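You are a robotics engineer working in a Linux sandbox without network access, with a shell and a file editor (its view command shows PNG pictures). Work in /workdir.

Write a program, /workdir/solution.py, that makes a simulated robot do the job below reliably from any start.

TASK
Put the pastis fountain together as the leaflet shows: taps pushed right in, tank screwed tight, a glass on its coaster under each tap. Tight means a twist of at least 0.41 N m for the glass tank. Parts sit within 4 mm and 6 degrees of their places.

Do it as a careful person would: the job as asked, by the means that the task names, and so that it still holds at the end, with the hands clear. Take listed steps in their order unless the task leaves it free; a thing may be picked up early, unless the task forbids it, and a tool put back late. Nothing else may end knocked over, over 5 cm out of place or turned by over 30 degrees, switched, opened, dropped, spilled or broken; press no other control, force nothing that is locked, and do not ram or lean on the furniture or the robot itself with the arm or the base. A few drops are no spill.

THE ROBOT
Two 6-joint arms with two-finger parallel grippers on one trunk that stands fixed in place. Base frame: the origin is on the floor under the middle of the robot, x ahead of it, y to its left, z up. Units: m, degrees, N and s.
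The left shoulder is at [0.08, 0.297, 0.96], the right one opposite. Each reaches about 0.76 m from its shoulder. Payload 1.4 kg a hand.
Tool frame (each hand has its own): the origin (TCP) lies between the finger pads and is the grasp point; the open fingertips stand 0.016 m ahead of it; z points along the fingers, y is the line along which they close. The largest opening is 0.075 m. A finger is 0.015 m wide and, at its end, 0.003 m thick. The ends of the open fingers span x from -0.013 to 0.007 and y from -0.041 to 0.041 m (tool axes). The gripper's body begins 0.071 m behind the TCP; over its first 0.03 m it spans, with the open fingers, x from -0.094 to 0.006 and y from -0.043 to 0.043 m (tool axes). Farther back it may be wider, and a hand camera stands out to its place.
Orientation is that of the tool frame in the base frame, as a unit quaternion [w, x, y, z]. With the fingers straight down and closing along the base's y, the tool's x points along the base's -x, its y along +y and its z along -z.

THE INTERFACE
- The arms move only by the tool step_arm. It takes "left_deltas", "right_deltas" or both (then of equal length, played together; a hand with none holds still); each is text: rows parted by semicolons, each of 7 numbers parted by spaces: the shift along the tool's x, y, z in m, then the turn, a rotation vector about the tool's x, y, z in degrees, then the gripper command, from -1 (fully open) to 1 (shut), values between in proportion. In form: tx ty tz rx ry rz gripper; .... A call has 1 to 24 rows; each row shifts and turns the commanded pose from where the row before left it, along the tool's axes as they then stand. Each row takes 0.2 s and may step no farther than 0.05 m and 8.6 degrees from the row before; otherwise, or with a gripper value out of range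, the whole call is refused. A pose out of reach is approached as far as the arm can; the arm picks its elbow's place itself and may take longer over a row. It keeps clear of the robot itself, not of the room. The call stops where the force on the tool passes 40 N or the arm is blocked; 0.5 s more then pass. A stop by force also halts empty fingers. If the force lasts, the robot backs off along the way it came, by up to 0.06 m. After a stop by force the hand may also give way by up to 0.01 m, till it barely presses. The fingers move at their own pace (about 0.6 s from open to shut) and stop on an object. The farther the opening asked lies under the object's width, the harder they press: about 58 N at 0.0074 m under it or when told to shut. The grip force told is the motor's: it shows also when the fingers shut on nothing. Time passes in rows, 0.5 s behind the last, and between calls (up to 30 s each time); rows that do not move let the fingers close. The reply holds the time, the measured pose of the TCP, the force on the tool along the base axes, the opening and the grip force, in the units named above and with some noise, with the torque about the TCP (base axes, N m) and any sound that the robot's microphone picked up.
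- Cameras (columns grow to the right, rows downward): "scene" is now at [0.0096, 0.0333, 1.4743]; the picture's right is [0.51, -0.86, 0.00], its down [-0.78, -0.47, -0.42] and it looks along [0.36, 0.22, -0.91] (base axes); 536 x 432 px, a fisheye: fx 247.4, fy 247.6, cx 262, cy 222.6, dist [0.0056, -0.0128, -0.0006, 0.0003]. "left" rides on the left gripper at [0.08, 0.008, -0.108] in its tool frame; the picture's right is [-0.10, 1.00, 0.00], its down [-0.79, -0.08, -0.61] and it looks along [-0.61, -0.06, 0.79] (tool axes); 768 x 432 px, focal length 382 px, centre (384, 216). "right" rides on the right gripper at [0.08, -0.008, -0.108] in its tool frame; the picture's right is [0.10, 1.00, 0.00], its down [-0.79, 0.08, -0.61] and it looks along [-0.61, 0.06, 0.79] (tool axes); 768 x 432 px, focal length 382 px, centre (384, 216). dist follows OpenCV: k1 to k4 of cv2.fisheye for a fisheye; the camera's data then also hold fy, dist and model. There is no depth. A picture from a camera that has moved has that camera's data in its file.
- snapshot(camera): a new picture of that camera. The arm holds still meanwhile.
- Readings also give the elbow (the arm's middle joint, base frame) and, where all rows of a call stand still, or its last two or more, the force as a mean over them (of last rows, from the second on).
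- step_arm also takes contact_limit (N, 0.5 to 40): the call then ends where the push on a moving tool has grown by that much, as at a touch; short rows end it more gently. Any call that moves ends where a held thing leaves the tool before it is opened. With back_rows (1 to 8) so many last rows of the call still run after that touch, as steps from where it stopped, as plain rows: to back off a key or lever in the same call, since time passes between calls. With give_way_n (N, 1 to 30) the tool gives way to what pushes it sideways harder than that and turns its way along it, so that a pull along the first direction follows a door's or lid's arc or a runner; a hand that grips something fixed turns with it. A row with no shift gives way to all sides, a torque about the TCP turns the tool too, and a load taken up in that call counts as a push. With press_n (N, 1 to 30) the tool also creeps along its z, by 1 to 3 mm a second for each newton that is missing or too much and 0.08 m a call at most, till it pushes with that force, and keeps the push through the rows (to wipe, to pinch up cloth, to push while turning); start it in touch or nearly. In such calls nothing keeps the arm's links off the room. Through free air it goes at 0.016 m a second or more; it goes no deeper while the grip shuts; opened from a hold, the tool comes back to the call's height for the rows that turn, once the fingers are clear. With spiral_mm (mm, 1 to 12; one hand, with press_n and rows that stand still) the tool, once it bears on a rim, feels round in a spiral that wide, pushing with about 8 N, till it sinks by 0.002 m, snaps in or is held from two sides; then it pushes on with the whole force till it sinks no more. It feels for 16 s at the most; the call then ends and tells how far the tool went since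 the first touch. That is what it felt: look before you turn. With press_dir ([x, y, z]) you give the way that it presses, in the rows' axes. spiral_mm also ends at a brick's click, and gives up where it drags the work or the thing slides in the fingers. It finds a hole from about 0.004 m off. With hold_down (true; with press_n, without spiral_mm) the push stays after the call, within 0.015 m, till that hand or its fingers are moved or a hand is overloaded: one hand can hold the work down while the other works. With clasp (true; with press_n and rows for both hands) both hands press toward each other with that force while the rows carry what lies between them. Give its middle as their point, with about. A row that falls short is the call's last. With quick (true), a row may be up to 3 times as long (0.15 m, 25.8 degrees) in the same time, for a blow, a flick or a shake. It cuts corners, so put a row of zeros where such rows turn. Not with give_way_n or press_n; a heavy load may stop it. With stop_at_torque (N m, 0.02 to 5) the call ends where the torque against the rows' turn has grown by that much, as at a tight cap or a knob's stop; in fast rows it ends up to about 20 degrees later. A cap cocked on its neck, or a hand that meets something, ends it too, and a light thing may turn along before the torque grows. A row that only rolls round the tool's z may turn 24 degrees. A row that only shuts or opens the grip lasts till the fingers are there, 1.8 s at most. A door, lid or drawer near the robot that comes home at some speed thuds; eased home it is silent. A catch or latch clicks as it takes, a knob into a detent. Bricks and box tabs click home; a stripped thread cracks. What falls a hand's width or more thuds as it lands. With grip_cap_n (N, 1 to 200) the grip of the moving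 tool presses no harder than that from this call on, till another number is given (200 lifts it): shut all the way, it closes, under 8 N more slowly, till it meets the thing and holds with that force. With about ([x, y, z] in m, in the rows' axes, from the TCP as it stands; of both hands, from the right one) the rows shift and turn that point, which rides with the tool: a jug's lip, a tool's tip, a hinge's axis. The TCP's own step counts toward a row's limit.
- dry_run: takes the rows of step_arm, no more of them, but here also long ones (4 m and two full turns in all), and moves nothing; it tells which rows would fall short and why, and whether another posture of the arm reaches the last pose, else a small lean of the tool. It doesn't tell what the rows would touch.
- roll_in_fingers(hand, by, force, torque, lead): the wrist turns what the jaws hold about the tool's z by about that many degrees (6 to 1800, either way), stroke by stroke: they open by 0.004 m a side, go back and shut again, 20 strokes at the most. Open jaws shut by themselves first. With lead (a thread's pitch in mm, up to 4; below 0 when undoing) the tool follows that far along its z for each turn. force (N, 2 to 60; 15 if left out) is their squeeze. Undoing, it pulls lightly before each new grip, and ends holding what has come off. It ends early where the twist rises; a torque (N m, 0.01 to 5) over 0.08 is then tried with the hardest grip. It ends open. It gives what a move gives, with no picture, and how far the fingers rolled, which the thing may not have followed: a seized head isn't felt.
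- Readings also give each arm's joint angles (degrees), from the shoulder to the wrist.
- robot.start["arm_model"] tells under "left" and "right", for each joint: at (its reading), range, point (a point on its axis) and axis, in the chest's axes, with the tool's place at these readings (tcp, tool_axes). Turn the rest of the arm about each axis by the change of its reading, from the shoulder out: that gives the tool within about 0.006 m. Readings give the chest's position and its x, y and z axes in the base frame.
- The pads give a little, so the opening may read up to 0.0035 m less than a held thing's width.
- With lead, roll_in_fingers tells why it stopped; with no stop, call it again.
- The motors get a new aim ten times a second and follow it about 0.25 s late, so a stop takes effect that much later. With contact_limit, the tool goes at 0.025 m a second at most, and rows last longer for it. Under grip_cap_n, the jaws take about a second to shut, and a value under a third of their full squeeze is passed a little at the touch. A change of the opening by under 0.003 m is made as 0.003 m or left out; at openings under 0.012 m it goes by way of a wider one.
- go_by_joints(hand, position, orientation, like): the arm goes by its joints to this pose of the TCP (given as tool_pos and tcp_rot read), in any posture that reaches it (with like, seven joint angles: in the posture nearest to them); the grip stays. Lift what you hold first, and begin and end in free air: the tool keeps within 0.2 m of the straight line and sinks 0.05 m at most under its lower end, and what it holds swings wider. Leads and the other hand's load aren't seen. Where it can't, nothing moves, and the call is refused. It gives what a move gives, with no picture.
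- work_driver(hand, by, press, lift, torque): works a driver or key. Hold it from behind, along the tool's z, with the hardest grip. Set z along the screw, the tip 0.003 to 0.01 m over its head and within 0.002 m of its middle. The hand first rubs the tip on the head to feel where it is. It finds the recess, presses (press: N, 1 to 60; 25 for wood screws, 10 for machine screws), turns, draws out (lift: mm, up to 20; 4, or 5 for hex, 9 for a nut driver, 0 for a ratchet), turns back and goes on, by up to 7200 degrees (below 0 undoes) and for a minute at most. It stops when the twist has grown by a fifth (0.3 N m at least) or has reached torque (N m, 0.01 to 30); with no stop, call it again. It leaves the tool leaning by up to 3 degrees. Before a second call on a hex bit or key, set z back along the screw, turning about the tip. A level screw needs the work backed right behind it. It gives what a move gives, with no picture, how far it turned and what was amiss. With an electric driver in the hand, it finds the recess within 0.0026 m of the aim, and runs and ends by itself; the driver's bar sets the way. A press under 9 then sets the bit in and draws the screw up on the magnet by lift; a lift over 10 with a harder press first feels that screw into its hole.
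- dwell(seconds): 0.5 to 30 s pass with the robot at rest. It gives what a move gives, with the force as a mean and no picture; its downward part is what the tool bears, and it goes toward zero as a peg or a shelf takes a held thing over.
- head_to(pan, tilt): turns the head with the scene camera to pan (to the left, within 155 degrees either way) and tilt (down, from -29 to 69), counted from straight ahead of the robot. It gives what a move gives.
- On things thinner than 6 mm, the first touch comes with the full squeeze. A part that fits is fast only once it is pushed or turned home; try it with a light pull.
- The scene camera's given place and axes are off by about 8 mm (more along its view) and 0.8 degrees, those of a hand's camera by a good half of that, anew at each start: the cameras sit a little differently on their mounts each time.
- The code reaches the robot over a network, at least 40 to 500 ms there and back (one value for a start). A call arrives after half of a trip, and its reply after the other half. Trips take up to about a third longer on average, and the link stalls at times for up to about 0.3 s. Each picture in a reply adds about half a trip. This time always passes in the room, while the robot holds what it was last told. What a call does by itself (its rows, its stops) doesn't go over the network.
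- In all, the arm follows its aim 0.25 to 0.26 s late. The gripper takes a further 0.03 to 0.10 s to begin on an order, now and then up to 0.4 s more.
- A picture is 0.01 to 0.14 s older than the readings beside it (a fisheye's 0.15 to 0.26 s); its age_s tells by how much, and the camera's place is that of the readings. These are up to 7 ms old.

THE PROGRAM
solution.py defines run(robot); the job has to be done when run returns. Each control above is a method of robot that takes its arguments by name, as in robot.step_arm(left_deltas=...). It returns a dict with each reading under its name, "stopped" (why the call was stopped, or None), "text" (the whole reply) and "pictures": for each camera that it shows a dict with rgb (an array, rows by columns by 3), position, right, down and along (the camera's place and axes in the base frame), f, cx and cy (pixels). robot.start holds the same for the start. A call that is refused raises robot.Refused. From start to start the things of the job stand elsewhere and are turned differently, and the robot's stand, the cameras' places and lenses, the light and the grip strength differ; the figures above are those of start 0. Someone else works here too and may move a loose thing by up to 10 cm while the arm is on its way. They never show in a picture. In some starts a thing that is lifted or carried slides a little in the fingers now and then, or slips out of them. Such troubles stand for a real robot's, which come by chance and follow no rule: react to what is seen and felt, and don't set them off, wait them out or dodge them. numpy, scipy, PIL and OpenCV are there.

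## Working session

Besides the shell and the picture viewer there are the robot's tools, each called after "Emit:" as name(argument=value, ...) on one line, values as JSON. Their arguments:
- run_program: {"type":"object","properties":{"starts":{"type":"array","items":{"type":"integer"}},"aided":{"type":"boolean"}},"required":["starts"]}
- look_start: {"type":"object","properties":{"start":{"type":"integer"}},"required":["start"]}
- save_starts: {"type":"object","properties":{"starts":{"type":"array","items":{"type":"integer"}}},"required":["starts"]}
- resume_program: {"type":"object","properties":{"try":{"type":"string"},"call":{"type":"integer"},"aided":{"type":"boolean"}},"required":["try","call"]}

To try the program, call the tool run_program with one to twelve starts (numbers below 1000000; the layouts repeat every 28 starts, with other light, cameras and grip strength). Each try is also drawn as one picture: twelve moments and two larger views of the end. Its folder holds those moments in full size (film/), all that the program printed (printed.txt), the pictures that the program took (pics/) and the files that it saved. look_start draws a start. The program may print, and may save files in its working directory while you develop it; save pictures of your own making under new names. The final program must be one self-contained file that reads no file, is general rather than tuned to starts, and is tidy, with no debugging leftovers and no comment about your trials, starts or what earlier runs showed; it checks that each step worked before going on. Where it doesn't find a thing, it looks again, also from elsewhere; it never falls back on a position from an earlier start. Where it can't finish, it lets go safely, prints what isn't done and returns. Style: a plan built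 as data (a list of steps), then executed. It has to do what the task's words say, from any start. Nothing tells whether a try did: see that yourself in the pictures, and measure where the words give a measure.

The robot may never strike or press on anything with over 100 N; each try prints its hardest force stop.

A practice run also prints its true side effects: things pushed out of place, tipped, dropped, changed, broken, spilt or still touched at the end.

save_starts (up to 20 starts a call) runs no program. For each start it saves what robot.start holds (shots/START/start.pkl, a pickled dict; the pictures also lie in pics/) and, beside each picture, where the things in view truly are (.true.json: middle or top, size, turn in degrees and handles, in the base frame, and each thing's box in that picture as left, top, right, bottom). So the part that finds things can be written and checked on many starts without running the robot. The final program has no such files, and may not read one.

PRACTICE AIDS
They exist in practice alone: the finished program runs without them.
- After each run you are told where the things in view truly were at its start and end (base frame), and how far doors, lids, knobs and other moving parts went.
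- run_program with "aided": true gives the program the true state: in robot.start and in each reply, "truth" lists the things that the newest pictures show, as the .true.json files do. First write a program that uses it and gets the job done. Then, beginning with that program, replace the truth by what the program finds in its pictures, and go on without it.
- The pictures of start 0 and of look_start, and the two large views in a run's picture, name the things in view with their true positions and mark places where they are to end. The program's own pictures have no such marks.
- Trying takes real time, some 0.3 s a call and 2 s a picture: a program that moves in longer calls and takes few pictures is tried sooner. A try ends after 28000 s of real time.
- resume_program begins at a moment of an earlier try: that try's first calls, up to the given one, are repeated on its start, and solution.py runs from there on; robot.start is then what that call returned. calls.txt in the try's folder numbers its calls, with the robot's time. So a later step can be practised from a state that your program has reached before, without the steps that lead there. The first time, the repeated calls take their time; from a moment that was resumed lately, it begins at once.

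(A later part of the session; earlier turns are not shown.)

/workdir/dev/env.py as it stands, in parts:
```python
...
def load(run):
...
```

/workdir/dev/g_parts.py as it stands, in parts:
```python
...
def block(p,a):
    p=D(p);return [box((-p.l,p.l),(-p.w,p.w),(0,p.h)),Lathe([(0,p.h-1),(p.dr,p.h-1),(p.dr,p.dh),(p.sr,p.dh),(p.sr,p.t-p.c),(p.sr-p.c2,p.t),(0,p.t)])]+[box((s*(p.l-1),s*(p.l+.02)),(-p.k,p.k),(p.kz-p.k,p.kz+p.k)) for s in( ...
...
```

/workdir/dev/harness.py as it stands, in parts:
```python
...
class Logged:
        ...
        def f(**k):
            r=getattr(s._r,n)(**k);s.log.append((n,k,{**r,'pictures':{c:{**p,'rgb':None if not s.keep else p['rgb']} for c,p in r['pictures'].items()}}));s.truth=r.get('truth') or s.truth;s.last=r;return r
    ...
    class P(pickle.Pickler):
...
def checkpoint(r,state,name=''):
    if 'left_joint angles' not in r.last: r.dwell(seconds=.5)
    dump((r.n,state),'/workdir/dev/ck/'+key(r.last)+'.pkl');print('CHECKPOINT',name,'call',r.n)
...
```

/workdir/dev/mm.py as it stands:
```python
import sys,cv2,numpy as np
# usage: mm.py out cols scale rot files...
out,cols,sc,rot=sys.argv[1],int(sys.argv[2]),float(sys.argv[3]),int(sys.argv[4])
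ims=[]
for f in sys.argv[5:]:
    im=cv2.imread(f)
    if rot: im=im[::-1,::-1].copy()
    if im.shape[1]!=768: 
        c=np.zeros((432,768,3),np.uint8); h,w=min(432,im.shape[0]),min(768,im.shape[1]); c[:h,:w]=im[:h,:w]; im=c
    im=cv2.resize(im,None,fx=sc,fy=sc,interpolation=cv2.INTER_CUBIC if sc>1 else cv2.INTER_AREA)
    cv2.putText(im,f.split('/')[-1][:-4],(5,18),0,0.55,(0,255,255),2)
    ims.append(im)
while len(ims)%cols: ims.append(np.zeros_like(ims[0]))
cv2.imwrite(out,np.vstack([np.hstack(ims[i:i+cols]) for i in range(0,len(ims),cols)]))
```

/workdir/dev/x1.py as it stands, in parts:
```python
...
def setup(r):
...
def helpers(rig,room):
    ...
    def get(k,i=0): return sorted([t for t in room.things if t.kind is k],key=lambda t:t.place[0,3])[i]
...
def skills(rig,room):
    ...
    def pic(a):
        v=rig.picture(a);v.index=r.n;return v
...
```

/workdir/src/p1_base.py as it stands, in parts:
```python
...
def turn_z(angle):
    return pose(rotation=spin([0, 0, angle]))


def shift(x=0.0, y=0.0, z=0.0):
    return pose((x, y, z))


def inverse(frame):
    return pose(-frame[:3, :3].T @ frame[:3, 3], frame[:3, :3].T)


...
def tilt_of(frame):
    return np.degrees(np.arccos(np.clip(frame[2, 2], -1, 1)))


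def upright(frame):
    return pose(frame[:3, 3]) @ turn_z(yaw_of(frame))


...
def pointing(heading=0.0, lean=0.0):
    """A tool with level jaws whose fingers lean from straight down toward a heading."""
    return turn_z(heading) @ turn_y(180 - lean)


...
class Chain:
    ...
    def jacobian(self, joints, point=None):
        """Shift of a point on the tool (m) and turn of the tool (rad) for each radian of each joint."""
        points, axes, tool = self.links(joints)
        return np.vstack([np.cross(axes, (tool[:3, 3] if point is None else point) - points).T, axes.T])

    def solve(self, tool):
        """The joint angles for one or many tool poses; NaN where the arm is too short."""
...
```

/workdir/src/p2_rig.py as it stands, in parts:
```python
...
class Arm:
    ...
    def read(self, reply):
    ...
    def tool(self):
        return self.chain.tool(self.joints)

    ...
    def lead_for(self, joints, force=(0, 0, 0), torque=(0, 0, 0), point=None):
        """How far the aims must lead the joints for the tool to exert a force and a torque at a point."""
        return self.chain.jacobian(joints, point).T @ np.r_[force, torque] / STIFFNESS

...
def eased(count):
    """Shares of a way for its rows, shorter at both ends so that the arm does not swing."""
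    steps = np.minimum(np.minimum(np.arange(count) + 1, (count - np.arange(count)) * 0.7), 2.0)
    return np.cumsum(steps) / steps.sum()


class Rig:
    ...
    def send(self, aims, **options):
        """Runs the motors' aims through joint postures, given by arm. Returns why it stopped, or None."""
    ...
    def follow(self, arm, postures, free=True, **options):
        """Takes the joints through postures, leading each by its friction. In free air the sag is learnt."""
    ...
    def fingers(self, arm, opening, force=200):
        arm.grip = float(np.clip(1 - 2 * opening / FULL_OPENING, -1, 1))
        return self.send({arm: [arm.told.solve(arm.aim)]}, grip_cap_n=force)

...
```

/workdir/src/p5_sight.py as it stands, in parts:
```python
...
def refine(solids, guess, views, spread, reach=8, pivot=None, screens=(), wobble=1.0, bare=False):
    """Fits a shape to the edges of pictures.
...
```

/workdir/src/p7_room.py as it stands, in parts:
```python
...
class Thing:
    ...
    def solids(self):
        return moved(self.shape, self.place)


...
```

Emit:
resume_program(try="014_start23", call=212, aided=true)

```text
start 23: the program ran to its end; ended at 277 s after 15 calls; force stops 0; side effects: fountain tank is still touched; picture: runs/015_start23/film.png
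truly, at the start (base frame, m): fountain foot middle [0.502, 0.025, 0.811], turned -90.0 degrees; blue coaster middle [0.38, 0.102, 0.749], turned -75.0 degrees; blue coaster middle [0.345, -0.056, 0.747], turned 171.0 degrees; pastis glass middle [0.544, 0.202, 0.779], turned 41.0 degrees; pastis glass middle [0.502, -0.157, 0.779], turned -90.0 degrees; tap block middle [0.462, 0.462, 0.762], turned -78.0 degrees; little tap middle [0.402, -0.26, 0.771], turned -90.0 degrees; little tap middle [0.482, -0.26, 0.771], turned -90.0 degrees; rubber seal middle [0.402, 0.385, 0.754], turned -90.0 degrees; ice sieve middle [0.542, -0.383, 0.763], turned -36.0 degrees; fountain lid middle [0.425, -0.178, 0.763], turned 73.0 degrees; glass tank middle [0.507, 0.335, 0.792], turned -90.0 degrees; yellow parts board middle [0.517, 0.025, 0.749], turned -90.0 degrees
truly, at the end (base frame, m): fountain foot middle [0.502, 0.025, 0.811], turned -90.0 degrees; blue coaster middle [0.38, 0.102, 0.749], turned -75.0 degrees; blue coaster middle [0.344, -0.056, 0.746], turned 170.0 degrees; pastis glass middle [0.544, 0.202, 0.779], turned 41.0 degrees; pastis glass middle [0.502, -0.157, 0.779], turned -90.0 degrees; tap block middle [0.502, 0.025, 0.884], turned -92.0 degrees; little tap middle [0.5, -0.019, 0.88], turned -92.0 degrees; little tap middle [0.482, -0.26, 0.771], turned -90.0 degrees; rubber seal middle [0.502, 0.024, 0.894], turned -166.0 degrees; ice sieve middle [0.542, -0.383, 0.763], turned -36.0 degrees; fountain lid middle [0.425, -0.178, 0.763], turned 73.0 degrees; glass tank middle [0.501, 0.024, 0.952], turned 41.0 degrees; yellow parts board middle [0.517, 0.025, 0.749], turned -90.0 degrees; pastis fountain leaflet middle [0.823, -0.028, 0.863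], turned -94.0 degrees
   seen [-1.38  0.99 38.36] tilt 1.2 0.44 0.50 [([0.502, 0.025, 0.884], -90.0, 1), ([0.503, 0.025, 0.954], -121.0, 1)]
215 h -70.4/-71.4 err [-0.12  2.48 -1.18  0.57 -0.05] w [ 26.32 -10.03  13.25   4.32   6.98  -2.75] T 0.09 57.1  []
   seen [-0.33  0.35 38.49] tilt 1.0 0.41 0.49 [([0.502, 0.025, 0.884], -93.0, 0), ([0.502, 0.025, 0.953], -160.0, 0)]
218 h 7.8/8.6 err [ 0.39  0.08  3.6  -0.54 -0.8 ] w [ 20.23 -17.88  14.46   3.98   6.86   2.48] T -0.04 67.9  []
220 h -71.2/-71.4 err [-0.43 -0.5   3.28 -0.64  0.  ] w [-5.22  2.13 -7.44 -0.97 -1.38  0.37] T 0.12 56.0  []
   seen [-0.38  0.19 37.9 ] tilt 1.5 0.42 0.50 [([0.502, 0.025, 0.884], -93.0, 1), ([0.501, 0.024, 0.953], 120.0, 1)]
223 h 7.8/8.6 err [ 0.05  0.12  2.72 -0.4  -0.74] w [ 22.06 -19.5   15.86   4.31   7.47   2.74] T -0.06 67.9  []
225 h -71.0/-71.4 err [-1.65  0.1   2.52 -0.63 -0.14] w [ 33.21 -12.59  16.36   5.6    8.81  -3.52] T 0.11 56.8  []
   seen [-0.33  0.   37.32] tilt 1.6 0.43 0.49 [([0.502, 0.025, 0.884], -92.0, 1), ([0.501, 0.024, 0.952], 41.0, 1)]
CHECKPOINT end call 227
```

```bash
cd /workdir && head -c 3000 runs/015_start23/printed.txt;  python3 dev/mm.py dev/a.png 2 0.9 1 $(ls runs/015_start23/pics/*right.png | sed -n '1p;$p')
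```

```text
   seen [-1.38  0.99 38.36] tilt 1.2 0.44 0.50 [([0.502, 0.025, 0.884], -90.0, 1), ([0.503, 0.025, 0.954], -121.0, 1)]
215 h -70.4/-71.4 err [-0.12  2.48 -1.18  0.57 -0.05] w [ 26.32 -10.03  13.25   4.32   6.98  -2.75] T 0.09 57.1  []
   seen [-0.33  0.35 38.49] tilt 1.0 0.41 0.49 [([0.502, 0.025, 0.884], -93.0, 0), ([0.502, 0.025, 0.953], -160.0, 0)]
218 h 7.8/8.6 err [ 0.39  0.08  3.6  -0.54 -0.8 ] w [ 20.23 -17.88  14.46   3.98   6.86   2.48] T -0.04 67.9  []
220 h -71.2/-71.4 err [-0.43 -0.5   3.28 -0.64  0.  ] w [-5.22  2.13 -7.44 -0.97 -1.38  0.37] T 0.12 56.0  []
   seen [-0.38  0.19 37.9 ] tilt 1.5 0.42 0.50 [([0.502, 0.025, 0.884], -93.0, 1), ([0.501, 0.024, 0.953], 120.0, 1)]
223 h 7.8/8.6 err [ 0.05  0.12  2.72 -0.4  -0.74] w [ 22.06 -19.5   15.86   4.31   7.47   2.74] T -0.06 67.9  []
225 h -71.0/-71.4 err [-1.65  0.1   2.52 -0.63 -0.14] w [ 33.21 -12.59  16.36   5.6    8.81  -3.52] T 0.11 56.8  []
   seen [-0.33  0.   37.32] tilt 1.6 0.43 0.49 [([0.502, 0.025, 0.884], -92.0, 1), ([0.501, 0.024, 0.952], 41.0, 1)]
CHECKPOINT end call 227
```

View /workdir/dev/a.png

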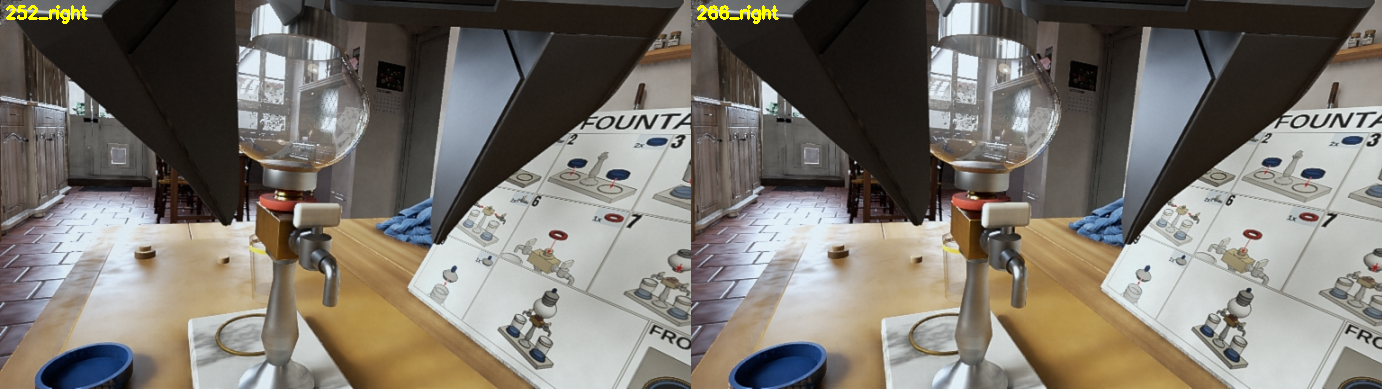

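```bash
cd /workdir && cat > solution.py <<'E'
import sys;sys.path.insert(0,'/workdir/dev')
from x1 import *
@wrapped
def run(r):
    rig,room,g,T0,c,dz=setup(r);go,err,show,get,tru=helpers(rig,room);pic,refit,rehold,take,drop,push,park=skills(rig,room)
    L,R=rig.arms['left'],rig.arms['right'];foot=get(FOOT);block=get(BLOCK);a=L
    def see():
        v=pic(R);b=refine(BLOCK.solids[:1],block.place,[v],[.003,.003,.003,.7,.7,2.5],14);f=refine(TANK.solids,shift(*(b.place[:3,3]+[0,0,see.z])),[v],[.002,.002,.003,1.5,1.5,.01],10);m=inverse(upright(b.place))@f.place;see.z=m[2,3]
        print('   seen',m[:3,3]*1000,'tilt %.1f'%tilt_of(f.place),'%.2f %.2f'%(b.support,f.support),[(x['centre'][2],x['yaw'],x['tilt']) for x in r.truth if x['name'] in('glass tank','tap block','fountain foot')])
    see.z=.037
    az=np.degrees(np.arctan2(*(c-a.chain.base)[1::-1]));hd=lambda:np.degrees(np.arctan2(a.tool[1,2],a.tool[0,2]))
    h0=np.degrees(np.arctan2(T0[1,2],T0[0,2]));print(a.joints,a.sag)
    def at(h,dz): return shift(c[0],c[1],dz)@turn_z(h-h0)@shift(-c[0],-c[1])@T0
    def wrench(way):
        tau=(a.lag-a.sag-way*FRICTION)*STIFFNESS;J=a.chain.jacobian(a.joints,c+[0,0,.09]).T;P=np.diag([1.5,1.5,3,.15,.15,2])**2
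        return P@J.T@np.linalg.solve(J@P@J.T+np.diag(FRICTION*STIFFNESS*.6)**2,tau)
    def turn(h1,h2,F,dz,step=6):
        Q=a.chain.solve(np.array([at(h,dz) for h in h1+(h2-h1)*eased(int(abs(h2-h1)/step+2))]))
        s=a.sag.copy();a.sag=s+a.lead_for(Q[len(Q)//2],-F*UP,point=c);st=rig.follow(a,Q,free=False);a.sag=s
        w=wrench(np.sign(Q[-1]-Q[-3]))
        if F: print(r.n,'h %.1f/%.1f'%(hd(),h2),'w',w,'T',a.torque[2],'%.1f'%(a.width*1000),st or '',rig.reply.get('sound') or '')
        return w
    z=-.003
    for k in range(16):
        rig.fingers(a,.068);turn(hd(),az+40,0,z);rig.fingers(a,0,40);w=turn(az+40,az-40,2,z);z-=.0006
        if k%2 or w[5]<-.15: see()
        if w[5]<-.15: break
    checkpoint(r,(rig,room,g,T0,c,z),'snug')
    rig.fingers(a,.068);turn(hd(),az+35,0,z);rig.fingers(a,0,200)
    for T in (.25,.4,.55,.7,.85,1.0,1.2,1.5):
        for i in range(8):
            h=hd();q=a.chain.solve(at(h,z));way=np.sign(a.chain.solve(at(h-1,z))-q)
            rig.send({a:[q+a.sag+way*FRICTION+a.lead_for(q,-2*UP,-T*UP,c)]})
            if abs(hd()-h)<.3: break
        print(r.n,'T',T,i,'h %.1f'%hd(),'w',wrench(way),'T',a.torque,rig.reply.get('sound') or '',list(rig.reply.keys())[18:]);see()
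        if hd()<az-40: break
E
```

```text
(no output)
```

Emit:
resume_program(try="015_start23", call=227, aided=true)

```text
start 23: the program ran to its end; ended at 333 s after 63 calls; force stops 0; side effects: fountain tank is still touched; picture: runs/016_start23/film.png
truly, at the start (base frame, m): fountain foot middle [0.502, 0.025, 0.811], turned -90.0 degrees; blue coaster middle [0.38, 0.102, 0.749], turned -75.0 degrees; blue coaster middle [0.345, -0.056, 0.747], turned 171.0 degrees; pastis glass middle [0.544, 0.202, 0.779], turned 41.0 degrees; pastis glass middle [0.502, -0.157, 0.779], turned -90.0 degrees; tap block middle [0.462, 0.462, 0.762], turned -78.0 degrees; little tap middle [0.402, -0.26, 0.771], turned -90.0 degrees; little tap middle [0.482, -0.26, 0.771], turned -90.0 degrees; rubber seal middle [0.402, 0.385, 0.754], turned -90.0 degrees; ice sieve middle [0.542, -0.383, 0.763], turned -36.0 degrees; fountain lid middle [0.425, -0.178, 0.763], turned 73.0 degrees; glass tank middle [0.507, 0.335, 0.792], turned -90.0 degrees; yellow parts board middle [0.517, 0.025, 0.749], turned -90.0 degrees
truly, at the end (base frame, m): fountain foot middle [0.502, 0.025, 0.811], turned -90.0 degrees; blue coaster middle [0.38, 0.102, 0.749], turned -75.0 degrees; blue coaster middle [0.343, -0.056, 0.746], turned 170.0 degrees; pastis glass middle [0.544, 0.202, 0.779], turned 41.0 degrees; pastis glass middle [0.502, -0.157, 0.779], turned -90.0 degrees; tap block middle [0.502, 0.024, 0.885], turned -91.0 degrees; little tap middle [0.501, -0.02, 0.879], turned -90.0 degrees; little tap middle [0.482, -0.26, 0.771], turned -90.0 degrees; rubber seal middle [0.502, 0.024, 0.894], turned -165.0 degrees; ice sieve middle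 [0.542, -0.383, 0.763], turned -36.0 degrees; fountain lid middle [0.425, -0.178, 0.763], turned 73.0 degrees; glass tank middle [0.499, 0.022, 0.951], turned -121.0 degrees; yellow parts board middle [0.517, 0.025, 0.749], turned -90.0 degrees; pastis fountain leaflet middle [0.823, -0.028, 0.863], turned -94.0 degrees
[ 25.6   42.62  43.3   67.58  64.1  -35.2 ] [ 0.1  -0.27 -0.45  0.12  0.12  0.01]
231 h -70.9/-71.4 w [ 0.09  0.17 -2.73 -0.02  0.04 -0.19] T 0.12 56.3  
   seen [ 0.03 -0.01 36.65] tilt 1.3 0.41 0.50 [(0.811, -90.0, 0), (0.884, -93.0, 1), (0.951, -38.0, 1)]
CHECKPOINT snug call 233
244 T 0.25 7 h -1.9 w [ 0.77  0.17 -3.11 -0.09  0.04 -0.26] T [-0.07 -0.05  0.12]  ['right_elbow', "left joints allow a turn about the tool's z of", 'chest position', 'chest axes', 'head pan, tilt', 'truth', 'pictures']
   seen [-0.57  0.3  36.56] tilt 1.3 0.41 0.50 [(0.811, -90.0, 0), (0.884, -92.0, 1), (0.951, -44.0, 1)]
253 T 0.4 7 h -10.3 w [ 0.63 -0.06 -3.17 -0.11  0.04 -0.22] T [-0.06 -0.01  0.15]  ['right_elbow', "left joints allow a turn about the tool's z of", 'chest position', 'chest axes', 'head pan, tilt', 'truth', 'pictures']
   seen [ 0.44  0.1  37.05] tilt 1.7 0.43 0.49 [(0.811, -90.0, 0), (0.884, -92.0, 1), (0.951, -52.0, 1)]
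262 T 0.55 7 h -23.2 w [-0.04 -0.45 -2.8  -0.01  0.05 -0.09] T [-0.03  0.01  0.14]  ['right_elbow', "left joints allow a turn about the tool's z of", 'chest position', 'chest axes', 'head pan, tilt', 'truth', 'pictures']
   seen [ 0.64 -0.31 37.29] tilt 2.0 0.42 0.51 [(0.811, -90.0, 0), (0.884, -92.0, 1), (0.951, -66.0, 1)]
271 T 0.7 7 h -40.5 w [ 0.46 -0.16 -2.86 -0.13  0.1  -0.24] T [0.02 0.05 0.16]  ['right_elbow', "left joints allow a turn about the tool's z of", 'chest position', 'chest axes', 'head pan, tilt', 'truth', 'pictures']
   seen [ 0.19 -0.32 37.01] tilt 2.4 0.39 0.51 [(0.811, -90.0, 0), (0.884, -91.0, 2), (0.951, -84.0, 2)]
280 T 0.85 7 h -59.2 w [ 0.74 -0.63 -2.91 -0.18  0.07 -0.14] T [-0.05  0.    0.12]  ['right_elbow', "left joints allow a turn about the tool's z of", 'chest position', 'chest axes', 'head pan, tilt', 'truth', 'pictures']
   seen [ 0.68 -0.74 37.16] tilt 2.7 0.40 0.49 [(0.811, -90.0, 0), (0.884, -91.0, 2), (0.951, -102.0, 2)]
289 T 1.0 7 h -77.6 w [ 0.56 -1.11 -2.98 -0.07  0.02 -0.13] T [0.17 0.02 0.16]  ['right_elbow', "left joints allow a turn about the tool's z of", 'chest position', 'chest axes', 'head pan, tilt', 'truth', 'pictures']
   seen [ 1.65 -1.15 37.41] tilt 3.5 0.38 0.46 [(0.811, -90.0, 0), (0.885, -91.0, 3), (0.951, -121.0, 3)]
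```

```bash
cd /workdir && head -c 2200 runs/016_start23/printed.txt
```

```text
[ 25.6   42.62  43.3   67.58  64.1  -35.2 ] [ 0.1  -0.27 -0.45  0.12  0.12  0.01]
231 h -70.9/-71.4 w [ 0.09  0.17 -2.73 -0.02  0.04 -0.19] T 0.12 56.3  
   seen [ 0.03 -0.01 36.65] tilt 1.3 0.41 0.50 [(0.811, -90.0, 0), (0.884, -93.0, 1), (0.951, -38.0, 1)]
CHECKPOINT snug call 233
244 T 0.25 7 h -1.9 w [ 0.77  0.17 -3.11 -0.09  0.04 -0.26] T [-0.07 -0.05  0.12]  ['right_elbow', "left joints allow a turn about the tool's z of", 'chest position', 'chest axes', 'head pan, tilt', 'truth', 'pictures']
   seen [-0.57  0.3  36.56] tilt 1.3 0.41 0.50 [(0.811, -90.0, 0), (0.884, -92.0, 1), (0.951, -44.0, 1)]
253 T 0.4 7 h -10.3 w [ 0.63 -0.06 -3.17 -0.11  0.04 -0.22] T [-0.06 -0.01  0.15]  ['right_elbow', "left joints allow a turn about the tool's z of", 'chest position', 'chest axes', 'head pan, tilt', 'truth', 'pictures']
   seen [ 0.44  0.1  37.05] tilt 1.7 0.43 0.49 [(0.811, -90.0, 0), (0.884, -92.0, 1), (0.951, -52.0, 1)]
262 T 0.55 7 h -23.2 w [-0.04 -0.45 -2.8  -0.01  0.05 -0.09] T [-0.03  0.01  0.14]  ['right_elbow', "left joints allow a turn about the tool's z of", 'chest position', 'chest axes', 'head pan, tilt', 'truth', 'pictures']
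   seen [ 0.64 -0.31 37.29] tilt 2.0 0.42 0.51 [(0.811, -90.0, 0), (0.884, -92.0, 1), (0.951, -66.0, 1)]
271 T 0.7 7 h -40.5 w [ 0.46 -0.16 -2.86 -0.13  0.1  -0.24] T [0.02 0.05 0.16]  ['right_elbow', "left joints allow a turn about the tool's z of", 'chest position', 'chest axes', 'head pan, tilt', 'truth', 'pictures']
   seen [ 0.19 -0.32 37.01] tilt 2.4 0.39 0.51 [(0.811, -90.0, 0), (0.884, -91.0, 2), (0.951, -84.0, 2)]
280 T 0.85 7 h -59.2 w [ 0.74 -0.63 -2.91 -0.18  0.07 -0.14] T [-0.05  0.    0.12]  ['right_elbow', "left joints allow a turn about the tool's z of", 'chest position', 'chest axes', 'head pan, tilt', 'truth', 'pictures']
   seen [ 0.68 -0.74 37.16] tilt 2.7 0.40 0.49 [(0.811, -90.0, 0), (0.884, -91.0, 2), (0.951, -102.0, 2)]
289 T 1.0 7 h -77.6 w [ 0.56 -1.11 -2.98 -0.07  0.02 -0.13] T [0.17 0.02 0.16]  ['right_elbow', "left joints allow a turn about the tool's z of", 'chest position', 'chest axes', 'head pan, tilt', 'truth', 'pictures']
   seen [ 1.65 -1.15 37.41] tilt 3.5 0.38 0.46 [(0.811, -90.0, 0), (0.885,
```

```bash
cd /workdir && python3 - <<'E'
s=open('solution.py').read()
i=s.index("    z=-.003")
s=s[:i].replace("rig,room,g,T0,c,dz=setup(r)","rig,room,g,T0,c,z=setup(r)")+'''    for k in range(16):
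        rig.fingers(a,.068);turn(hd(),az+40,0,z);rig.fingers(a,0,40);w=turn(az+40,az-40,2,z);z-=.0006
        see()
        if w[5]<-.33: break
    checkpoint(r,(rig,room,g,T0,c,z),'snug')
    rig.fingers(a,.068);turn(hd(),az+35,0,z);rig.fingers(a,0,200);T=0;aim=hd()
    for i in range(22):
        h=hd();q=a.chain.solve(at(h,z));way=np.sign(a.chain.solve(at(h-1,z))-q)
        rig.send({a:[a.chain.solve(at(h-3,z))+a.sag+way*FRICTION+a.lead_for(q,-2*UP,-T*UP,c)]});w=wrench(way);T=max(-w[5],0)
        print(r.n,'h %.1f'%hd(),'w',w,'T',a.torque[2],rig.reply.get('sound') or '')
        if i%4==3: see()
        if hd()<az-40 or T>1.6: break
    see();print(rig.reply['text'][-300:])
'''
open('solution.py','w').write(s)
E
```

```text
(no output)
```

Emit:
resume_program(try="016_start23", call=233, aided=true)

```text
start 23: the program ran to its end; ended at 394 s after 72 calls; force stops 0; side effects: none; picture: runs/017_start23/film.png
truly, at the start (base frame, m): fountain foot middle [0.502, 0.025, 0.811], turned -90.0 degrees; blue coaster middle [0.38, 0.102, 0.749], turned -75.0 degrees; blue coaster middle [0.345, -0.056, 0.747], turned 171.0 degrees; pastis glass middle [0.544, 0.202, 0.779], turned 41.0 degrees; pastis glass middle [0.502, -0.157, 0.779], turned -90.0 degrees; tap block middle [0.462, 0.462, 0.762], turned -78.0 degrees; little tap middle [0.402, -0.26, 0.771], turned -90.0 degrees; little tap middle [0.482, -0.26, 0.771], turned -90.0 degrees; rubber seal middle [0.402, 0.385, 0.754], turned -90.0 degrees; ice sieve middle [0.542, -0.383, 0.763], turned -36.0 degrees; fountain lid middle [0.425, -0.178, 0.763], turned 73.0 degrees; glass tank middle [0.507, 0.335, 0.792], turned -90.0 degrees; yellow parts board middle [0.517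, 0.025, 0.749], turned -90.0 degrees
truly, at the end (base frame, m): fountain foot middle [0.5, 0.025, 0.811], turned -92.0 degrees; blue coaster middle [0.38, 0.102, 0.749], turned -75.0 degrees; blue coaster middle [0.343, -0.056, 0.746], turned 170.0 degrees; pastis glass middle [0.544, 0.202, 0.779], turned 41.0 degrees; pastis glass middle [0.502, -0.157, 0.779], turned -90.0 degrees; tap block middle [0.5, 0.025, 0.884], turned -92.0 degrees; little tap middle [0.5, -0.019, 0.88], turned -90.0 degrees; little tap middle [0.482, -0.26, 0.771], turned -90.0 degrees; rubber seal middle [0.5, 0.025, 0.893], turned -168.0 degrees; ice sieve middle [0.542, -0.383, 0.763], turned -36.0 degrees; fountain lid middle [0.425, -0.178, 0.763], turned 73.0 degrees; glass tank middle [0.5, 0.025, 0.946], turned 41.0 degrees; yellow parts board middle [0.517, 0.025, 0.749], turned -90.0 degrees; pastis fountain leaflet middle [0.823, -0.028, 0.863], turned -94.0 degrees
]
262 h -71.4/-71.4 w [ 0.49 -0.46 -3.21 -0.05 -0.02 -0.05] T 0.12 56.5  
   seen [ 0.5  -0.16 32.81] tilt 1.2 0.41 0.48 [(0.811, -90.0, 0), (0.884, -93.0, 0), (0.947, -156.0, 0)]
267 h -71.4/-71.4 w [ 0.59 -0.52 -3.28 -0.08 -0.01 -0.04] T 0.12 56.3  
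   seen [ 0.21 -0.29 32.07] tilt 1.3 0.40 0.50 [(0.811, -90.0, 0), (0.884, -93.0, 1), (0.947, 125.0, 1)]
272 h -69.6/-71.4 w [ 0.65  0.69 -3.02 -0.14  0.07 -0.57] T 0.51 56.8  
   seen [ 0.03  0.04 31.52] tilt 0.8 0.42 0.51 [(0.811, -90.0, 0), (0.884, -93.0, 0), (0.946, 48.0, 0)]
CHECKPOINT snug call 274
278 h 1.6 w [ 1.37  0.07 -3.32 -0.06 -0.03 -0.46] T 0.44 
279 h 0.0 w [ 1.39  0.28 -3.21 -0.1  -0.01 -0.91] T 0.87 
280 h -2.6 w [ 1.26  0.71 -3.17 -0.12  0.08 -1.2 ] T 1.05 
281 h -5.1 w [ 1.7   0.29 -3.44 -0.11 -0.04 -1.5 ] T 1.3 
   seen [-0.4   0.28 31.35] tilt 1.0 0.44 0.51 [(0.811, -90.0, 0), (0.884, -94.0, 0), (0.946, 42.0, 0)]
283 h -10.3 w [-0.27 -0.82 -2.93  0.03 -0.03 -0.9 ] T 0.9 
284 h -13.0 w [ 0.83  0.37 -3.16 -0.18  0.03 -0.99] T 0.89 
285 h -15.3 w [ 0.44  0.78 -2.78 -0.14  0.1  -1.2 ] T 1.08 
286 h -18.4 w [ 0.25  0.36 -2.77 -0.06  0.04 -1.25] T 1.21 
   seen [-0.26  0.22 31.34] tilt 0.8 0.44 0.52 [(0.811, -90.0, 0), (0.884, -94.0, 0), (0.946, 41.0, 0)]
288 h -21.0 w [ 0.5   0.41 -2.86 -0.09  0.01 -1.4 ] T 1.38 
289 h -23.6 w [ 0.37  0.58 -2.76 -0.1   0.03 -1.56] T 1.58 
290 h -28.2 w [-0.88  0.11 -2.46 -0.09  0.1  -1.02] T 0.73 
291 h -31.0 w [-0.35  0.96 -2.53 -0.26  0.18 -0.84] T 0.78 
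   seen [-1.27  0.25 31.02] tilt 0.7 0.45 0.50 [(0.811, -91.0, 0), (0.884, -94.0, 0), (0.946, 39.0, 0)]
293 h -32.0 w [-0.26  1.29 -2.38 -0.29  0.19 -1.  ] T 1.12 
294 h -33.5 w [-0.21  1.41 -2.39 -0.28  0.19 -1.12] T 1.14 
295 h -34.7 w [ 0.07  1.97 -2.35 -0.35  0.24 -1.35] T 1.19 
296 h -38.9 w [-0.9   1.18 -2.49 -0.23  0.17 -0.86] T 0.13 
   seen [ 1.17 -0.4  35.14] tilt 0.8 0.31 0.51 [(0.811, -92.0, 0), (0.884, -94.0, 1), (0.946, 39.0, 1)]
298 h -46.6 w [-0.42 -0.56  0.4   0.08 -0.1   0.15] T 0.07 
299 h -50.5 w [-0.05  0.21 -0.04  0.01  0.04  0.  ] T 0.05 
300 h -54.2 w [ 0.05  0.33 -0.06 -0.03  0.06 -0.06] T 0.06 
301 h -58.8 w [-0.02  0.18  0.02 -0.01  0.02 -0.01] T 0.04 
   seen [ 0.36  0.15 31.39] tilt 0.7 0.44 0.53 [(0.811, -92.0, 0), (0.884, -92.0, 0), (0.946, 41.0, 0)]
303 h -63.1 w [-0.21  0.31  0.23  0.02  0.06  0.01] T 0.08 
304 h -67.8 w [-0.03  0.21  0.18  0.03  0.01 -0.03] T 0.03 
   seen [ 0.58  0.13 31.53] tilt 0.7 0.44 0.52 [(0.811, -92.0, 0), (0.884, -92.0, 0), (0.946, 41.0, 0)]
taken
```

```bash
cd /workdir && head -c 2200 runs/017_start23/printed.txt
```

```text
[ 25.6   43.06  42.65  67.86  64.2  -35.2 ] [ 0.1  -0.27 -0.45  0.12  0.12  0.01]
237 h -71.3/-71.4 w [ 0.58 -0.31 -3.11 -0.09  0.   -0.07] T 0.17 56.8  
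   seen [-0.79  0.14 35.87] tilt 1.5 0.42 0.51 [(0.811, -90.0, 0), (0.884, -92.0, 1), (0.951, -118.0, 1)]
242 h -71.1/-71.4 w [ 0.45 -0.   -2.86 -0.09  0.03 -0.15] T 0.14 56.3  
   seen [-0.74  0.13 35.35] tilt 1.4 0.40 0.52 [(0.811, -90.0, 0), (0.884, -92.0, 1), (0.95, 163.0, 1)]
247 h -71.1/-71.4 w [ 0.45 -0.23 -3.12 -0.08  0.01 -0.1 ] T 0.11 56.8  
   seen [-0.24  0.12 34.91] tilt 1.3 0.44 0.50 [(0.811, -90.0, 0), (0.884, -93.0, 1), (0.949, 83.0, 1)]
252 h -71.2/-71.4 w [ 0.48 -0.01 -2.83 -0.11  0.03 -0.1 ] T 0.14 56.3  
   seen [-0.37  0.18 34.06] tilt 1.2 0.40 0.49 [(0.811, -90.0, 0), (0.884, -93.0, 1), (0.949, 3.0, 1)]
257 h -71.0/-71.4 w [ 0.17  0.06 -2.78 -0.05  0.04 -0.12] T 0.16 56.5  
   seen [-0.47  0.19 33.53] tilt 1.1 0.42 0.50 [(0.811, -90.0, 0), (0.884, -93.0, 1), (0.948, -76.0, 1)]
262 h -71.4/-71.4 w [ 0.49 -0.46 -3.21 -0.05 -0.02 -0.05] T 0.12 56.5  
   seen [ 0.5  -0.16 32.81] tilt 1.2 0.41 0.48 [(0.811, -90.0, 0), (0.884, -93.0, 0), (0.947, -156.0, 0)]
267 h -71.4/-71.4 w [ 0.59 -0.52 -3.28 -0.08 -0.01 -0.04] T 0.12 56.3  
   seen [ 0.21 -0.29 32.07] tilt 1.3 0.40 0.50 [(0.811, -90.0, 0), (0.884, -93.0, 1), (0.947, 125.0, 1)]
272 h -69.6/-71.4 w [ 0.65  0.69 -3.02 -0.14  0.07 -0.57] T 0.51 56.8  
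   seen [ 0.03  0.04 31.52] tilt 0.8 0.42 0.51 [(0.811, -90.0, 0), (0.884, -93.0, 0), (0.946, 48.0, 0)]
CHECKPOINT snug call 274
278 h 1.6 w [ 1.37  0.07 -3.32 -0.06 -0.03 -0.46] T 0.44 
279 h 0.0 w [ 1.39  0.28 -3.21 -0.1  -0.01 -0.91] T 0.87 
280 h -2.6 w [ 1.26  0.71 -3.17 -0.12  0.08 -1.2 ] T 1.05 
281 h -5.1 w [ 1.7   0.29 -3.44 -0.11 -0.04 -1.5 ] T 1.3 
   seen [-0.4   0.28 31.35] tilt 1.0 0.44 0.51 [(0.811, -90.0, 0), (0.884, -94.0, 0), (0.946, 42.0, 0)]
283 h -10.3 w [-0.27 -0.82 -2.93  0.03 -0.03 -0.9 ] T 0.9 
284 h -13.0 w [ 0.83  0.37 -3.16 -0.18  0.03 -0.99] T 0.89 
285 h -15.3 w [ 0.44  0.78 -2.78 -0.14  0.1  -1.2 ] T 1.08 
286 h -18.4 w [ 0.25  0.36 -2.77 -0.06  0.04 -1.25] T 1.21 
   seen [-0.26  0.22 31.34] tilt 0.8 0.44 0.52 [(0.811, -90.0, 0), (0.884, -94.0, 0), (0.946, 41.0, 0)]
```

```bash
cd /workdir
python3 - <<'E'
import pickle,glob,re,collections
K=collections.Counter()
for f in sorted(glob.glob('runs/01*/log.pkl')):
    for n,k,r in pickle.load(open(f,'rb')):
        for key in r: K[key]+=1
        for l in r.get('text','').split('\n'):
            if ':' not in l or not l.split(':')[0] in r: K['TXT '+re.sub(r'[-\d.]+','#',l)[:120]]+=1
for k,v in K.items(): print(v,k)
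L=pickle.load(open('runs/017_start23/log.pkl','rb'));print(L[-3][2]['text'])
E
tail -5 runs/017_start23/calls.txt | cut -c1-300
```

```text
442 stopped
442 text
361 clock
361 left_tool_pos
361 left_tcp_rot
361 left_force
361 left_wrist_torque
361 left_gripper_width
361 left_finger_force
361 left_joint angles
361 left_elbow
361 right_tool_pos
361 right_tcp_rot
361 right_force
361 right_wrist_torque
361 right_gripper_width
361 right_finger_force
361 right_joint angles
361 right_elbow
361 chest position
361 chest axes
361 head pan, tilt
442 truth
442 pictures
8 arm_model
71 right joints allow a turn about the tool's z of
276 left joints allow a turn about the tool's z of
81 taken
81 TXT taken
68 left_mean force
68 right_mean force
1 stopped in row 1 (left hand)
clock: 393.0
left_tool_pos: [0.4956, 0.0366, 0.9832]
left_tcp_rot: [0.234, 0.463, 0.838, -0.17]
left_force: [-7.7, 2.8, -3.4]
left_wrist_torque: [0.02, -0.06, 0.08]
left_gripper_width: 0.0
left_finger_force: 44.2
left_joint angles: [26.8, 38.6, 0.0, 54.9, 58.9, 70.0, -26.1]
left_elbow: [0.225, 0.2169, 1.1661]
right_tool_pos: [0.476, -0.0692, 0.9206]
right_tcp_rot: [0.345, -0.432, 0.812, 0.186]
right_force: [0.5, -0.5, 0.1]
right_wrist_torque: [0.03, 0.01, -0.01]
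right_gripper_width: 0.0751
right_finger_force: 0.1
right_joint angles: [23.1, 20.4, 0.0, 102.9, 15.6, 66.6, -24.1]
right_elbow: [0.163, -0.2559, 1.2069]
left joints allow a turn about the tool's z of: [90.0, -150.0]
chest position: [0.0, 0.0001, 0.9601]
chest axes: [[1.0, 0.0, 0.0], [0.0, 1.0, 0.0], [0.0, 0.0, 1.0]]
head pan, tilt: [16.0, 62.1]
301 392.1 s step_arm
302 392.1 s snapshot
303 393.0 s step_arm
304 393.8 s step_arm
305 393.9 s snapshot
```

```bash
cd /workdir && python3 - <<'E'
import pickle,glob
for f in sorted(glob.glob('runs/01*/log.pkl')):
    L=pickle.load(open(f,'rb'))
    for i,(n,k,r) in enumerate(L):
        if 'stopped in row 1 (left hand)' in r: print(f,i,r['stopped'],r['text'][-400:])
for n,k,r in pickle.load(open('runs/017_start23/log.pkl','rb'))[-30:]:
    if n=='step_arm': print(r['clock'],r['left_gripper_width'],r['left_finger_force'],r['stopped'],end=' | ')
E
cat dev/g_parts.py | head -60; cat dev/geo.py
```

```text
runs/017_start23/log.pkl 65 stopped in row 1 (left hand): the held thing left the tool; the commanded pose is now the measured one 
right_joint angles: [23.1, 20.4, 0.0, 103.0, 15.5, 66.6, -24.2]
right_elbow: [0.163, -0.2559, 1.2069]
left joints allow a turn about the tool's z of: [110.0, -130.0]
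chest position: [0.0, 0.0001, 0.9601]
chest axes: [[1.0, 0.0, 0.0], [0.0, 1.0, 0.0], [0.0, 0.0, 1.0]]
head pan, tilt: [16.0, 62.1]
stopped in row 1 (left hand): the held thing left the tool; the commanded pose is now the measured one
373.6 0.0676 0.0 None | 375.1 0.0565 56.2 None | 375.9 0.0565 56.6 None | 376.7 0.0565 56.8 None | 377.4 0.0565 56.8 None | 378.2 0.0568 56.6 None | 379.3 0.0563 54.5 None | 380.0 0.0557 52.4 None | 380.8 0.0557 52.0 None | 381.6 0.056 53.0 None | 382.6 0.056 52.8 None | 383.3 0.0557 52.0 None | 384.1 0.0548 46.8 None | 385.4 0.0542 55.4 None | 386.4 0.0542 55.2 None | 387.2 0.0542 54.5 None | 388.0 0.0542 54.7 None | 388.8 0.0493 23.7 None | 389.7 0.0 43.7 stopped in row 1 (left hand): the held thing left the tool; the commanded pose is now the measured one | 390.5 0.0 43.6 None | 391.3 0.0 43.7 None | 392.1 0.0 43.8 None | 393.0 0.0 44.2 None | 393.8 0.0 43.7 None | exec(open('/workdir/dev/geo.py').read())
L,arms,V=loadcal('005_start23');usecams('005_start23',V);V=V[:-2]
AX=turn_y(90)
class D(dict): __getattr__=dict.__getitem__
def tap(p,a):
    p=D(p);s=p.ph;c=p.ch
    plug=Hull([(x,y*h,z*h) for x,h in((-p.pl,s-c),(-p.pl+p.cl,s),(.5,s)) for y in(1,-1) for z in(1,-1)])
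    body=Lathe([(0,0),(p.cr,0),(p.cr,p.ct),(p.tr,p.ct),(p.tr,p.tl),(0,p.tl)],AX)
    barrel=Lathe([(0,p.b0),(p.br0,p.b0),(p.br,p.b1),(p.sr,p.b1+p.bc),(p.sr,p.l0+1),(0,p.l0+1)],shift(p.bx/1000))
    lever=Hull([(p.bx+x*(p.lt-e[0]),y*(p.lw-e[1]),z+zz*e[2]) for x in(1,-1) for y in(1,-1) for z,zz in((p.l0,1),(p.l1,-1)) for e in((0,1.5,1.5),(1.5,0,1.5),(1.5,1.5,0))])
    neck=rod(p.pr,p.tl-1,p.sx-2,AX);sp=rod(p.pr,p.s0,-2,shift(p.sx/1000))
    cr=[box((p.c0,p.c1),(y*(s+.3),y*p.cw),(-22,p.cz)) for y in(1,-1)]+[box((p.d0,p.d1),(-p.dw,p.dw),(-22,p.dz))]
    return [plug,body,barrel,lever,neck,sp]+cr
def block(p,a):
    p=D(p);return [box((-p.l,p.l),(-p.w,p.w),(0,p.h)),Lathe([(0,p.h-1),(p.dr,p.h-1),(p.dr,p.dh),(p.sr,p.dh),(p.sr,p.t-p.c),(p.sr-p.c2,p.t),(0,p.t)])]+[box((s*(p.l-1),s*(p.l+.02)),(-p.k,p.k),(p.kz-p.k,p.kz+p.k)) for s in(1,-1)]
def lid(p,a):
    p=D(p);return [Lathe([(0,0),(p.r0,0),(p.r0,p.z0),(p.r,p.z0),(p.r,p.z1),(p.r2,11.5),(p.r3,16),(3,p.z4),(3,p.k0),(p.kr,p.k0),(p.kr,p.k1),(p.kr2,p.t),(0,p.t)])]
def sieve(p,a):
    p=D(p);return [Lathe([(0,0),(p.r00,0),(p.r0,p.z00),(p.r0,p.z0),(p.r,p.z0),(p.r,p.t),(p.ri,p.t),(p.ri2,p.t-p.c),(p.ri2,p.zi),(p.ri3,p.zi),(p.ri3,3),(0,3)])]
def seal(p,a):
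    p=D(p);return [Lathe([(p.ri,0),(p.r-p.c,0),(p.r,p.c),(p.r,p.t-p.c),(p.r-p.c,p.t),(p.ri,p.t)]),Lathe([(0,-10),(p.pr,-10),(p.pr,0),(p.pr2,0),(p.pr2,p.pt-1),(p.pr2-1,p.pt),(0,p.pt)])]
def coaster(p,a):
    p=D(p);return [Lathe([(0,0),(p.r0,0),(p.r,p.z0),(p.r,p.t),(p.ri,p.t),(p.ri2,p.f),(0,p.f)])]
def glass(p,a):
    p=D(p);return [Lathe([(0,0),(p.r0,0),(p.r,p.t),(0,p.t)],clear=True),Lathe([(p.b-.3,p.b0),(p.b,p.b0),(p.b+.2,p.b1),(p.b-.1,p.b1)]),Lathe([(0,p.f-.1),(p.fr,p.f-.1),(p.fr,p.f),(0,p.f)],clear=True)]
def tank(p,a):
    p=D(p);return [Lathe([(0,0),(p.n,0),(p.n,p.nz),(0,p.nz)]),Lathe([(0,p.g0),(p.n,p.g0),(p.g1,20),(p.g2,30),(p.g3,42),(p.g4,52),(p.g5,63),(p.g6,74),(p.g7,p.c0),(0,p.c0)],clear=True),Lathe([(p.ci,p.c0),(p.c,p.c0),(p.c,p.t),(p.ci,p.t)])]
def foot(p,a):
    p=D(p);s=p.s;c=p.c
    rings=[Lathe([(p.rr-p.rw,p.h),(p.rr+p.rw,p.h),(p.rr+p.rw*.6,p.h+p.rh),(p.rr-p.rw*.6,p.h+p.rh)],shift(x*p.rx/1000)) for x in(1,-1)]
    return [box((-p.l,p.l),(-p.w,p.w),(0,p.h)),Lathe([(0,p.h),(p.r0,p.h),(p.r0,p.z0),(p.r1,28),(p.r2,p.z2),(p.r3,p.z3),(p.r35,85),(p.r4,p.z4),(p.r5,p.z5),(p.r5,p.z6),(0,p.z6)]),
      Hull([(x*h,y*h,z) for z,h in((p.z6-1,s),(p.t-p.cz,s),(p.t,s-c)) for x in(1,-1) for y in(1,-1)])]+rings
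M=dict(tap=(tap,'little tap',dict(ph=4.5,ch=1,cl=2,pl=16,cr=8,ct=3,tr=5.3,tl=37,b0=-7,br0=7.5,br=8,b1=9,bc=1,sr=3,l0=14,l1=29,bx=19.5,lt=3,lw=13,pr=3.3,sx=44.5,s0=-15,c0=-15,c1=-2,cw=8,cz=4,d0=31,d1=35,dw=8,dz=-5),lambda t:shift(*t['centre'])@turn_z(t['yaw'])@shift(-.016,0,-.007)),
 block=(block,'tap block',dict(l=28,w=13,h=24,dr=15.5,dh=26,sr=8,t=40,c=2,c2=1.5,k=4.7,kz=12),None),
 lid=(lid,'fountain lid',dict(r0=24,z0=6,r=29.5,z1=8,r2=24,r3=14,z4=19,k0=24,kr=8,k1=38,kr2=3.5,t=42),None),
 sieve=(sieve,'ice sieve',dict(r00=22,z00=3,r0=24.5,z0=29,r=28.5,t=43,ri=26.5,ri2=25,c=2,zi=31,ri3=22),None),
 seal=(seal,'rubber seal',dict(ri=9.5,r=18.5,c=.8,t=5,pr=14,pr2=8,pt=7),None),
 coaster=(coaster,'blue coaster',dict(r0=28,z0=2,r=29,t=14,ri=26,ri2=24.5,f=4),None),
 glass=(glass,'pastis glass',dict(r0=22,r=28,t=74,b=27.3,b0=62,b1=66,f=9,fr=19),None),
 tank=(tank,'glass tank',dict(n=16,nz=13,g0=12,g1=30,g2=39,g3=45,g4=47,g5=44,g6=36,g7=28,c0=85,c=28.5,ci=26,t=100),None),
 foot=(foot,'fountain foot',dict(l=118,w=52,h=16,rx=72,rr=32,rw=1.2,rh=1.8,r0=24,z0=19,r1=16,r2=9,z2=38,r3=11,z3=55,r35=8.5,r4=7,z4=112,r5=12.5,z5=118,z6=122,s=6,c=1.5,cz=2,t=139),None))
for name in sys.argv[1:]:
    f,tn,p,pl=M[name];items=[];print('==',name)
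    for k,t in enumerate(t for t in truth(23) if t['name']==tn and not t['tilt']):
        place=pl(t) if pl else shift(*t['centre'][:2],t['foot_top_z'][0])@turn_z(t['yaw'])
        U=[v for v in V if np.linalg.norm(v.eye-t['centre'])<(.36 if name in('foot','glass','tank') else .27) and v.sees(np.array([t['centre']]))[0]]
        fit=refine(f(p,0),place,U,[.004]*3+[1]*3,16);print(len(U),fit.support,(fit.place-place)[:3,3]*1000)
        items+=[dict(view=v,group=k,place=fit.place) for v in U]
    p,g=geofit(f,p,items,np.array([.002]*3+[.5]*3),iters=10,reach=6,sig=1.5,wob=(.0004,.1),fixed=['t'] if name!='tap' else [])
    items.sort(key=lambda I:np.linalg.norm(I['view'].eye-I['fit'][:3,3]))
    globals().setdefault('ims',[]).extend(draw(I['view'],I['solids'],I['fit'],size=490) for I in items[:int(os.environ.get('N',3))])
tile(ims)
exec(open('/workdir/dev/env.py').read())
from scipy.spatial import cKDTree
def geofit(make,params,items,gprior,iters=6,reach=4,bare=False,sig=2.0,wob=(.0005,.1),fixed=()):
    """items: dict(view,group,place,arg). make(params,arg)->solids. Groups share a nudge about their place; each item has a small own nudge."""
    names=[n for n in params if n not in fixed];p0=np.array([params[n] for n in names],float);n=len(names)
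    groups=sorted({i['group'] for i in items});N=n+6*len(groups)+6*len(items);x=np.zeros(N)
    pr=np.r_[np.full(n,sig),np.concatenate([gprior(g) if callable(gprior) else gprior for g in groups]),np.tile([wob[0]]*3+[wob[1]]*3,len(items))]**-2.
    P=lambda d:{**params,**dict(zip(names,p0+d))}
    for it in range(iters):
        H=np.diag(pr);g=-pr*x;cache={};res=[];w_=max(.7,reach/2*(1-it/(iters-1.5)))
        for k,I in enumerate(items):
            v=I['view'];a=I.get('arg');gi=n+6*groups.index(I['group']);ii=n+6*len(groups)+6*k
            if a not in cache: cache[a]=[make(P(x[:n]),a)]+[make(P(x[:n]+s*.15*e),a) for e in np.eye(n) for s in(1,-1)]
            S=cache[a];place=I['place']@nudge(x[gi:gi+6]+x[ii:ii+6]);I['fit']=place;I['solids']=S[0];eye=carry(inverse(place),v.eye)
            pts,d=outline(S[0],eye);W=carry(place,pts);px=v.project(W);tg=v.project(W+SPACING*d@place[:3,:3].T)-px
            ok=(v.frames(px) if bare else v.sees(W,I.get('screens',())))&(np.linalg.norm(tg,axis=1)>.5)
            if 'keep' in I: ok&=I['keep'](pts)
            if ok.sum()<5: continue
            pts,d,W,px=pts[ok],d[ok],W[ok],px[ok];nr=unit(tg[ok,::-1]*[1,-1]);dep=(W-v.eye)@v.camera[:3,2]
            sl=np.c_[nr*v.focal,-(nr*(px-v.centre)).sum(1)]/dep[:,None]@v.camera[:3,:3].T@place[:3,:3]
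            J=np.zeros((len(pts),N));J[:,gi:gi+6]=J[:,ii:ii+6]=np.c_[sl,np.radians(np.cross(pts,sl))]
            for j in range(n):
                dd=[]
                for T in S[1+2*j:3+2*j]:
                    ch=[s for s,s0 in zip(T,S[0]) if s.corners.shape!=s0.corners.shape or abs(s.corners-s0.corners).max()>1e-9 or abs(s.frame-s0.frame).max()>1e-9]
                    if not ch: dd.append(0);continue
                    o=[(s,s.outline(carry(inverse(s.frame),eye))) for s in T];Q=np.vstack([carry(s.frame,q[0]) for s,q in o]);E=np.vstack([q[1]@s.frame[:3,:3].T for s,q in o])
                    f=lambda P_,D_:np.c_[P_,.003*(D_[:,:,None]*D_[:,None]).reshape(-1,9)]
                    di,ix=cKDTree(f(Q,E)).query(f(pts,d));df=Q[ix]-pts;m=unit(E[ix]+d*np.sign((E[ix]*d).sum(1))[:,None]);df-=m*(df*m).sum(1)[:,None]
                    dd.append(np.where(np.linalg.norm(df,axis=1)<.0004,(df*sl).sum(1),np.nan))
                J[:,j]=np.nan_to_num((dd[0]-dd[1])/.3)
            off,st=v.edges_across(px,nr,reach);pu=st*np.exp(-.5*(off/w_)**2);t=pu.sum(1);w=t/(t+.25)/w_**2/4;r=(pu*off).sum(1)/(t+1e-9)
            H+=(J.T*w)@J;g+=J.T@(w*r);res.append((w.sum(),(w*r*r).sum(),pu.max(1).sum(),len(r)))
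        x+=1.2*np.linalg.solve(H,g);res=np.sum(res,0)
    sd=np.sqrt(np.diag(np.linalg.inv(H)))
    print('rms %.2f support %.2f'%(np.sqrt(res[1]/res[0]),res[2]/res[3]));print(', '.join(f'{k}={a:.1f}' for k,a in zip(names,p0+x[:n])));print('  unsure:',' '.join(f'{k}:{s:.1f}' for k,s in zip(names,sd) if s>.3))
    return P(x[:n]),{g:x[n+6*i:n+6*i+6]*[1e3,1e3,1e3,1,1,1] for i,g in enumerate(groups)}
```

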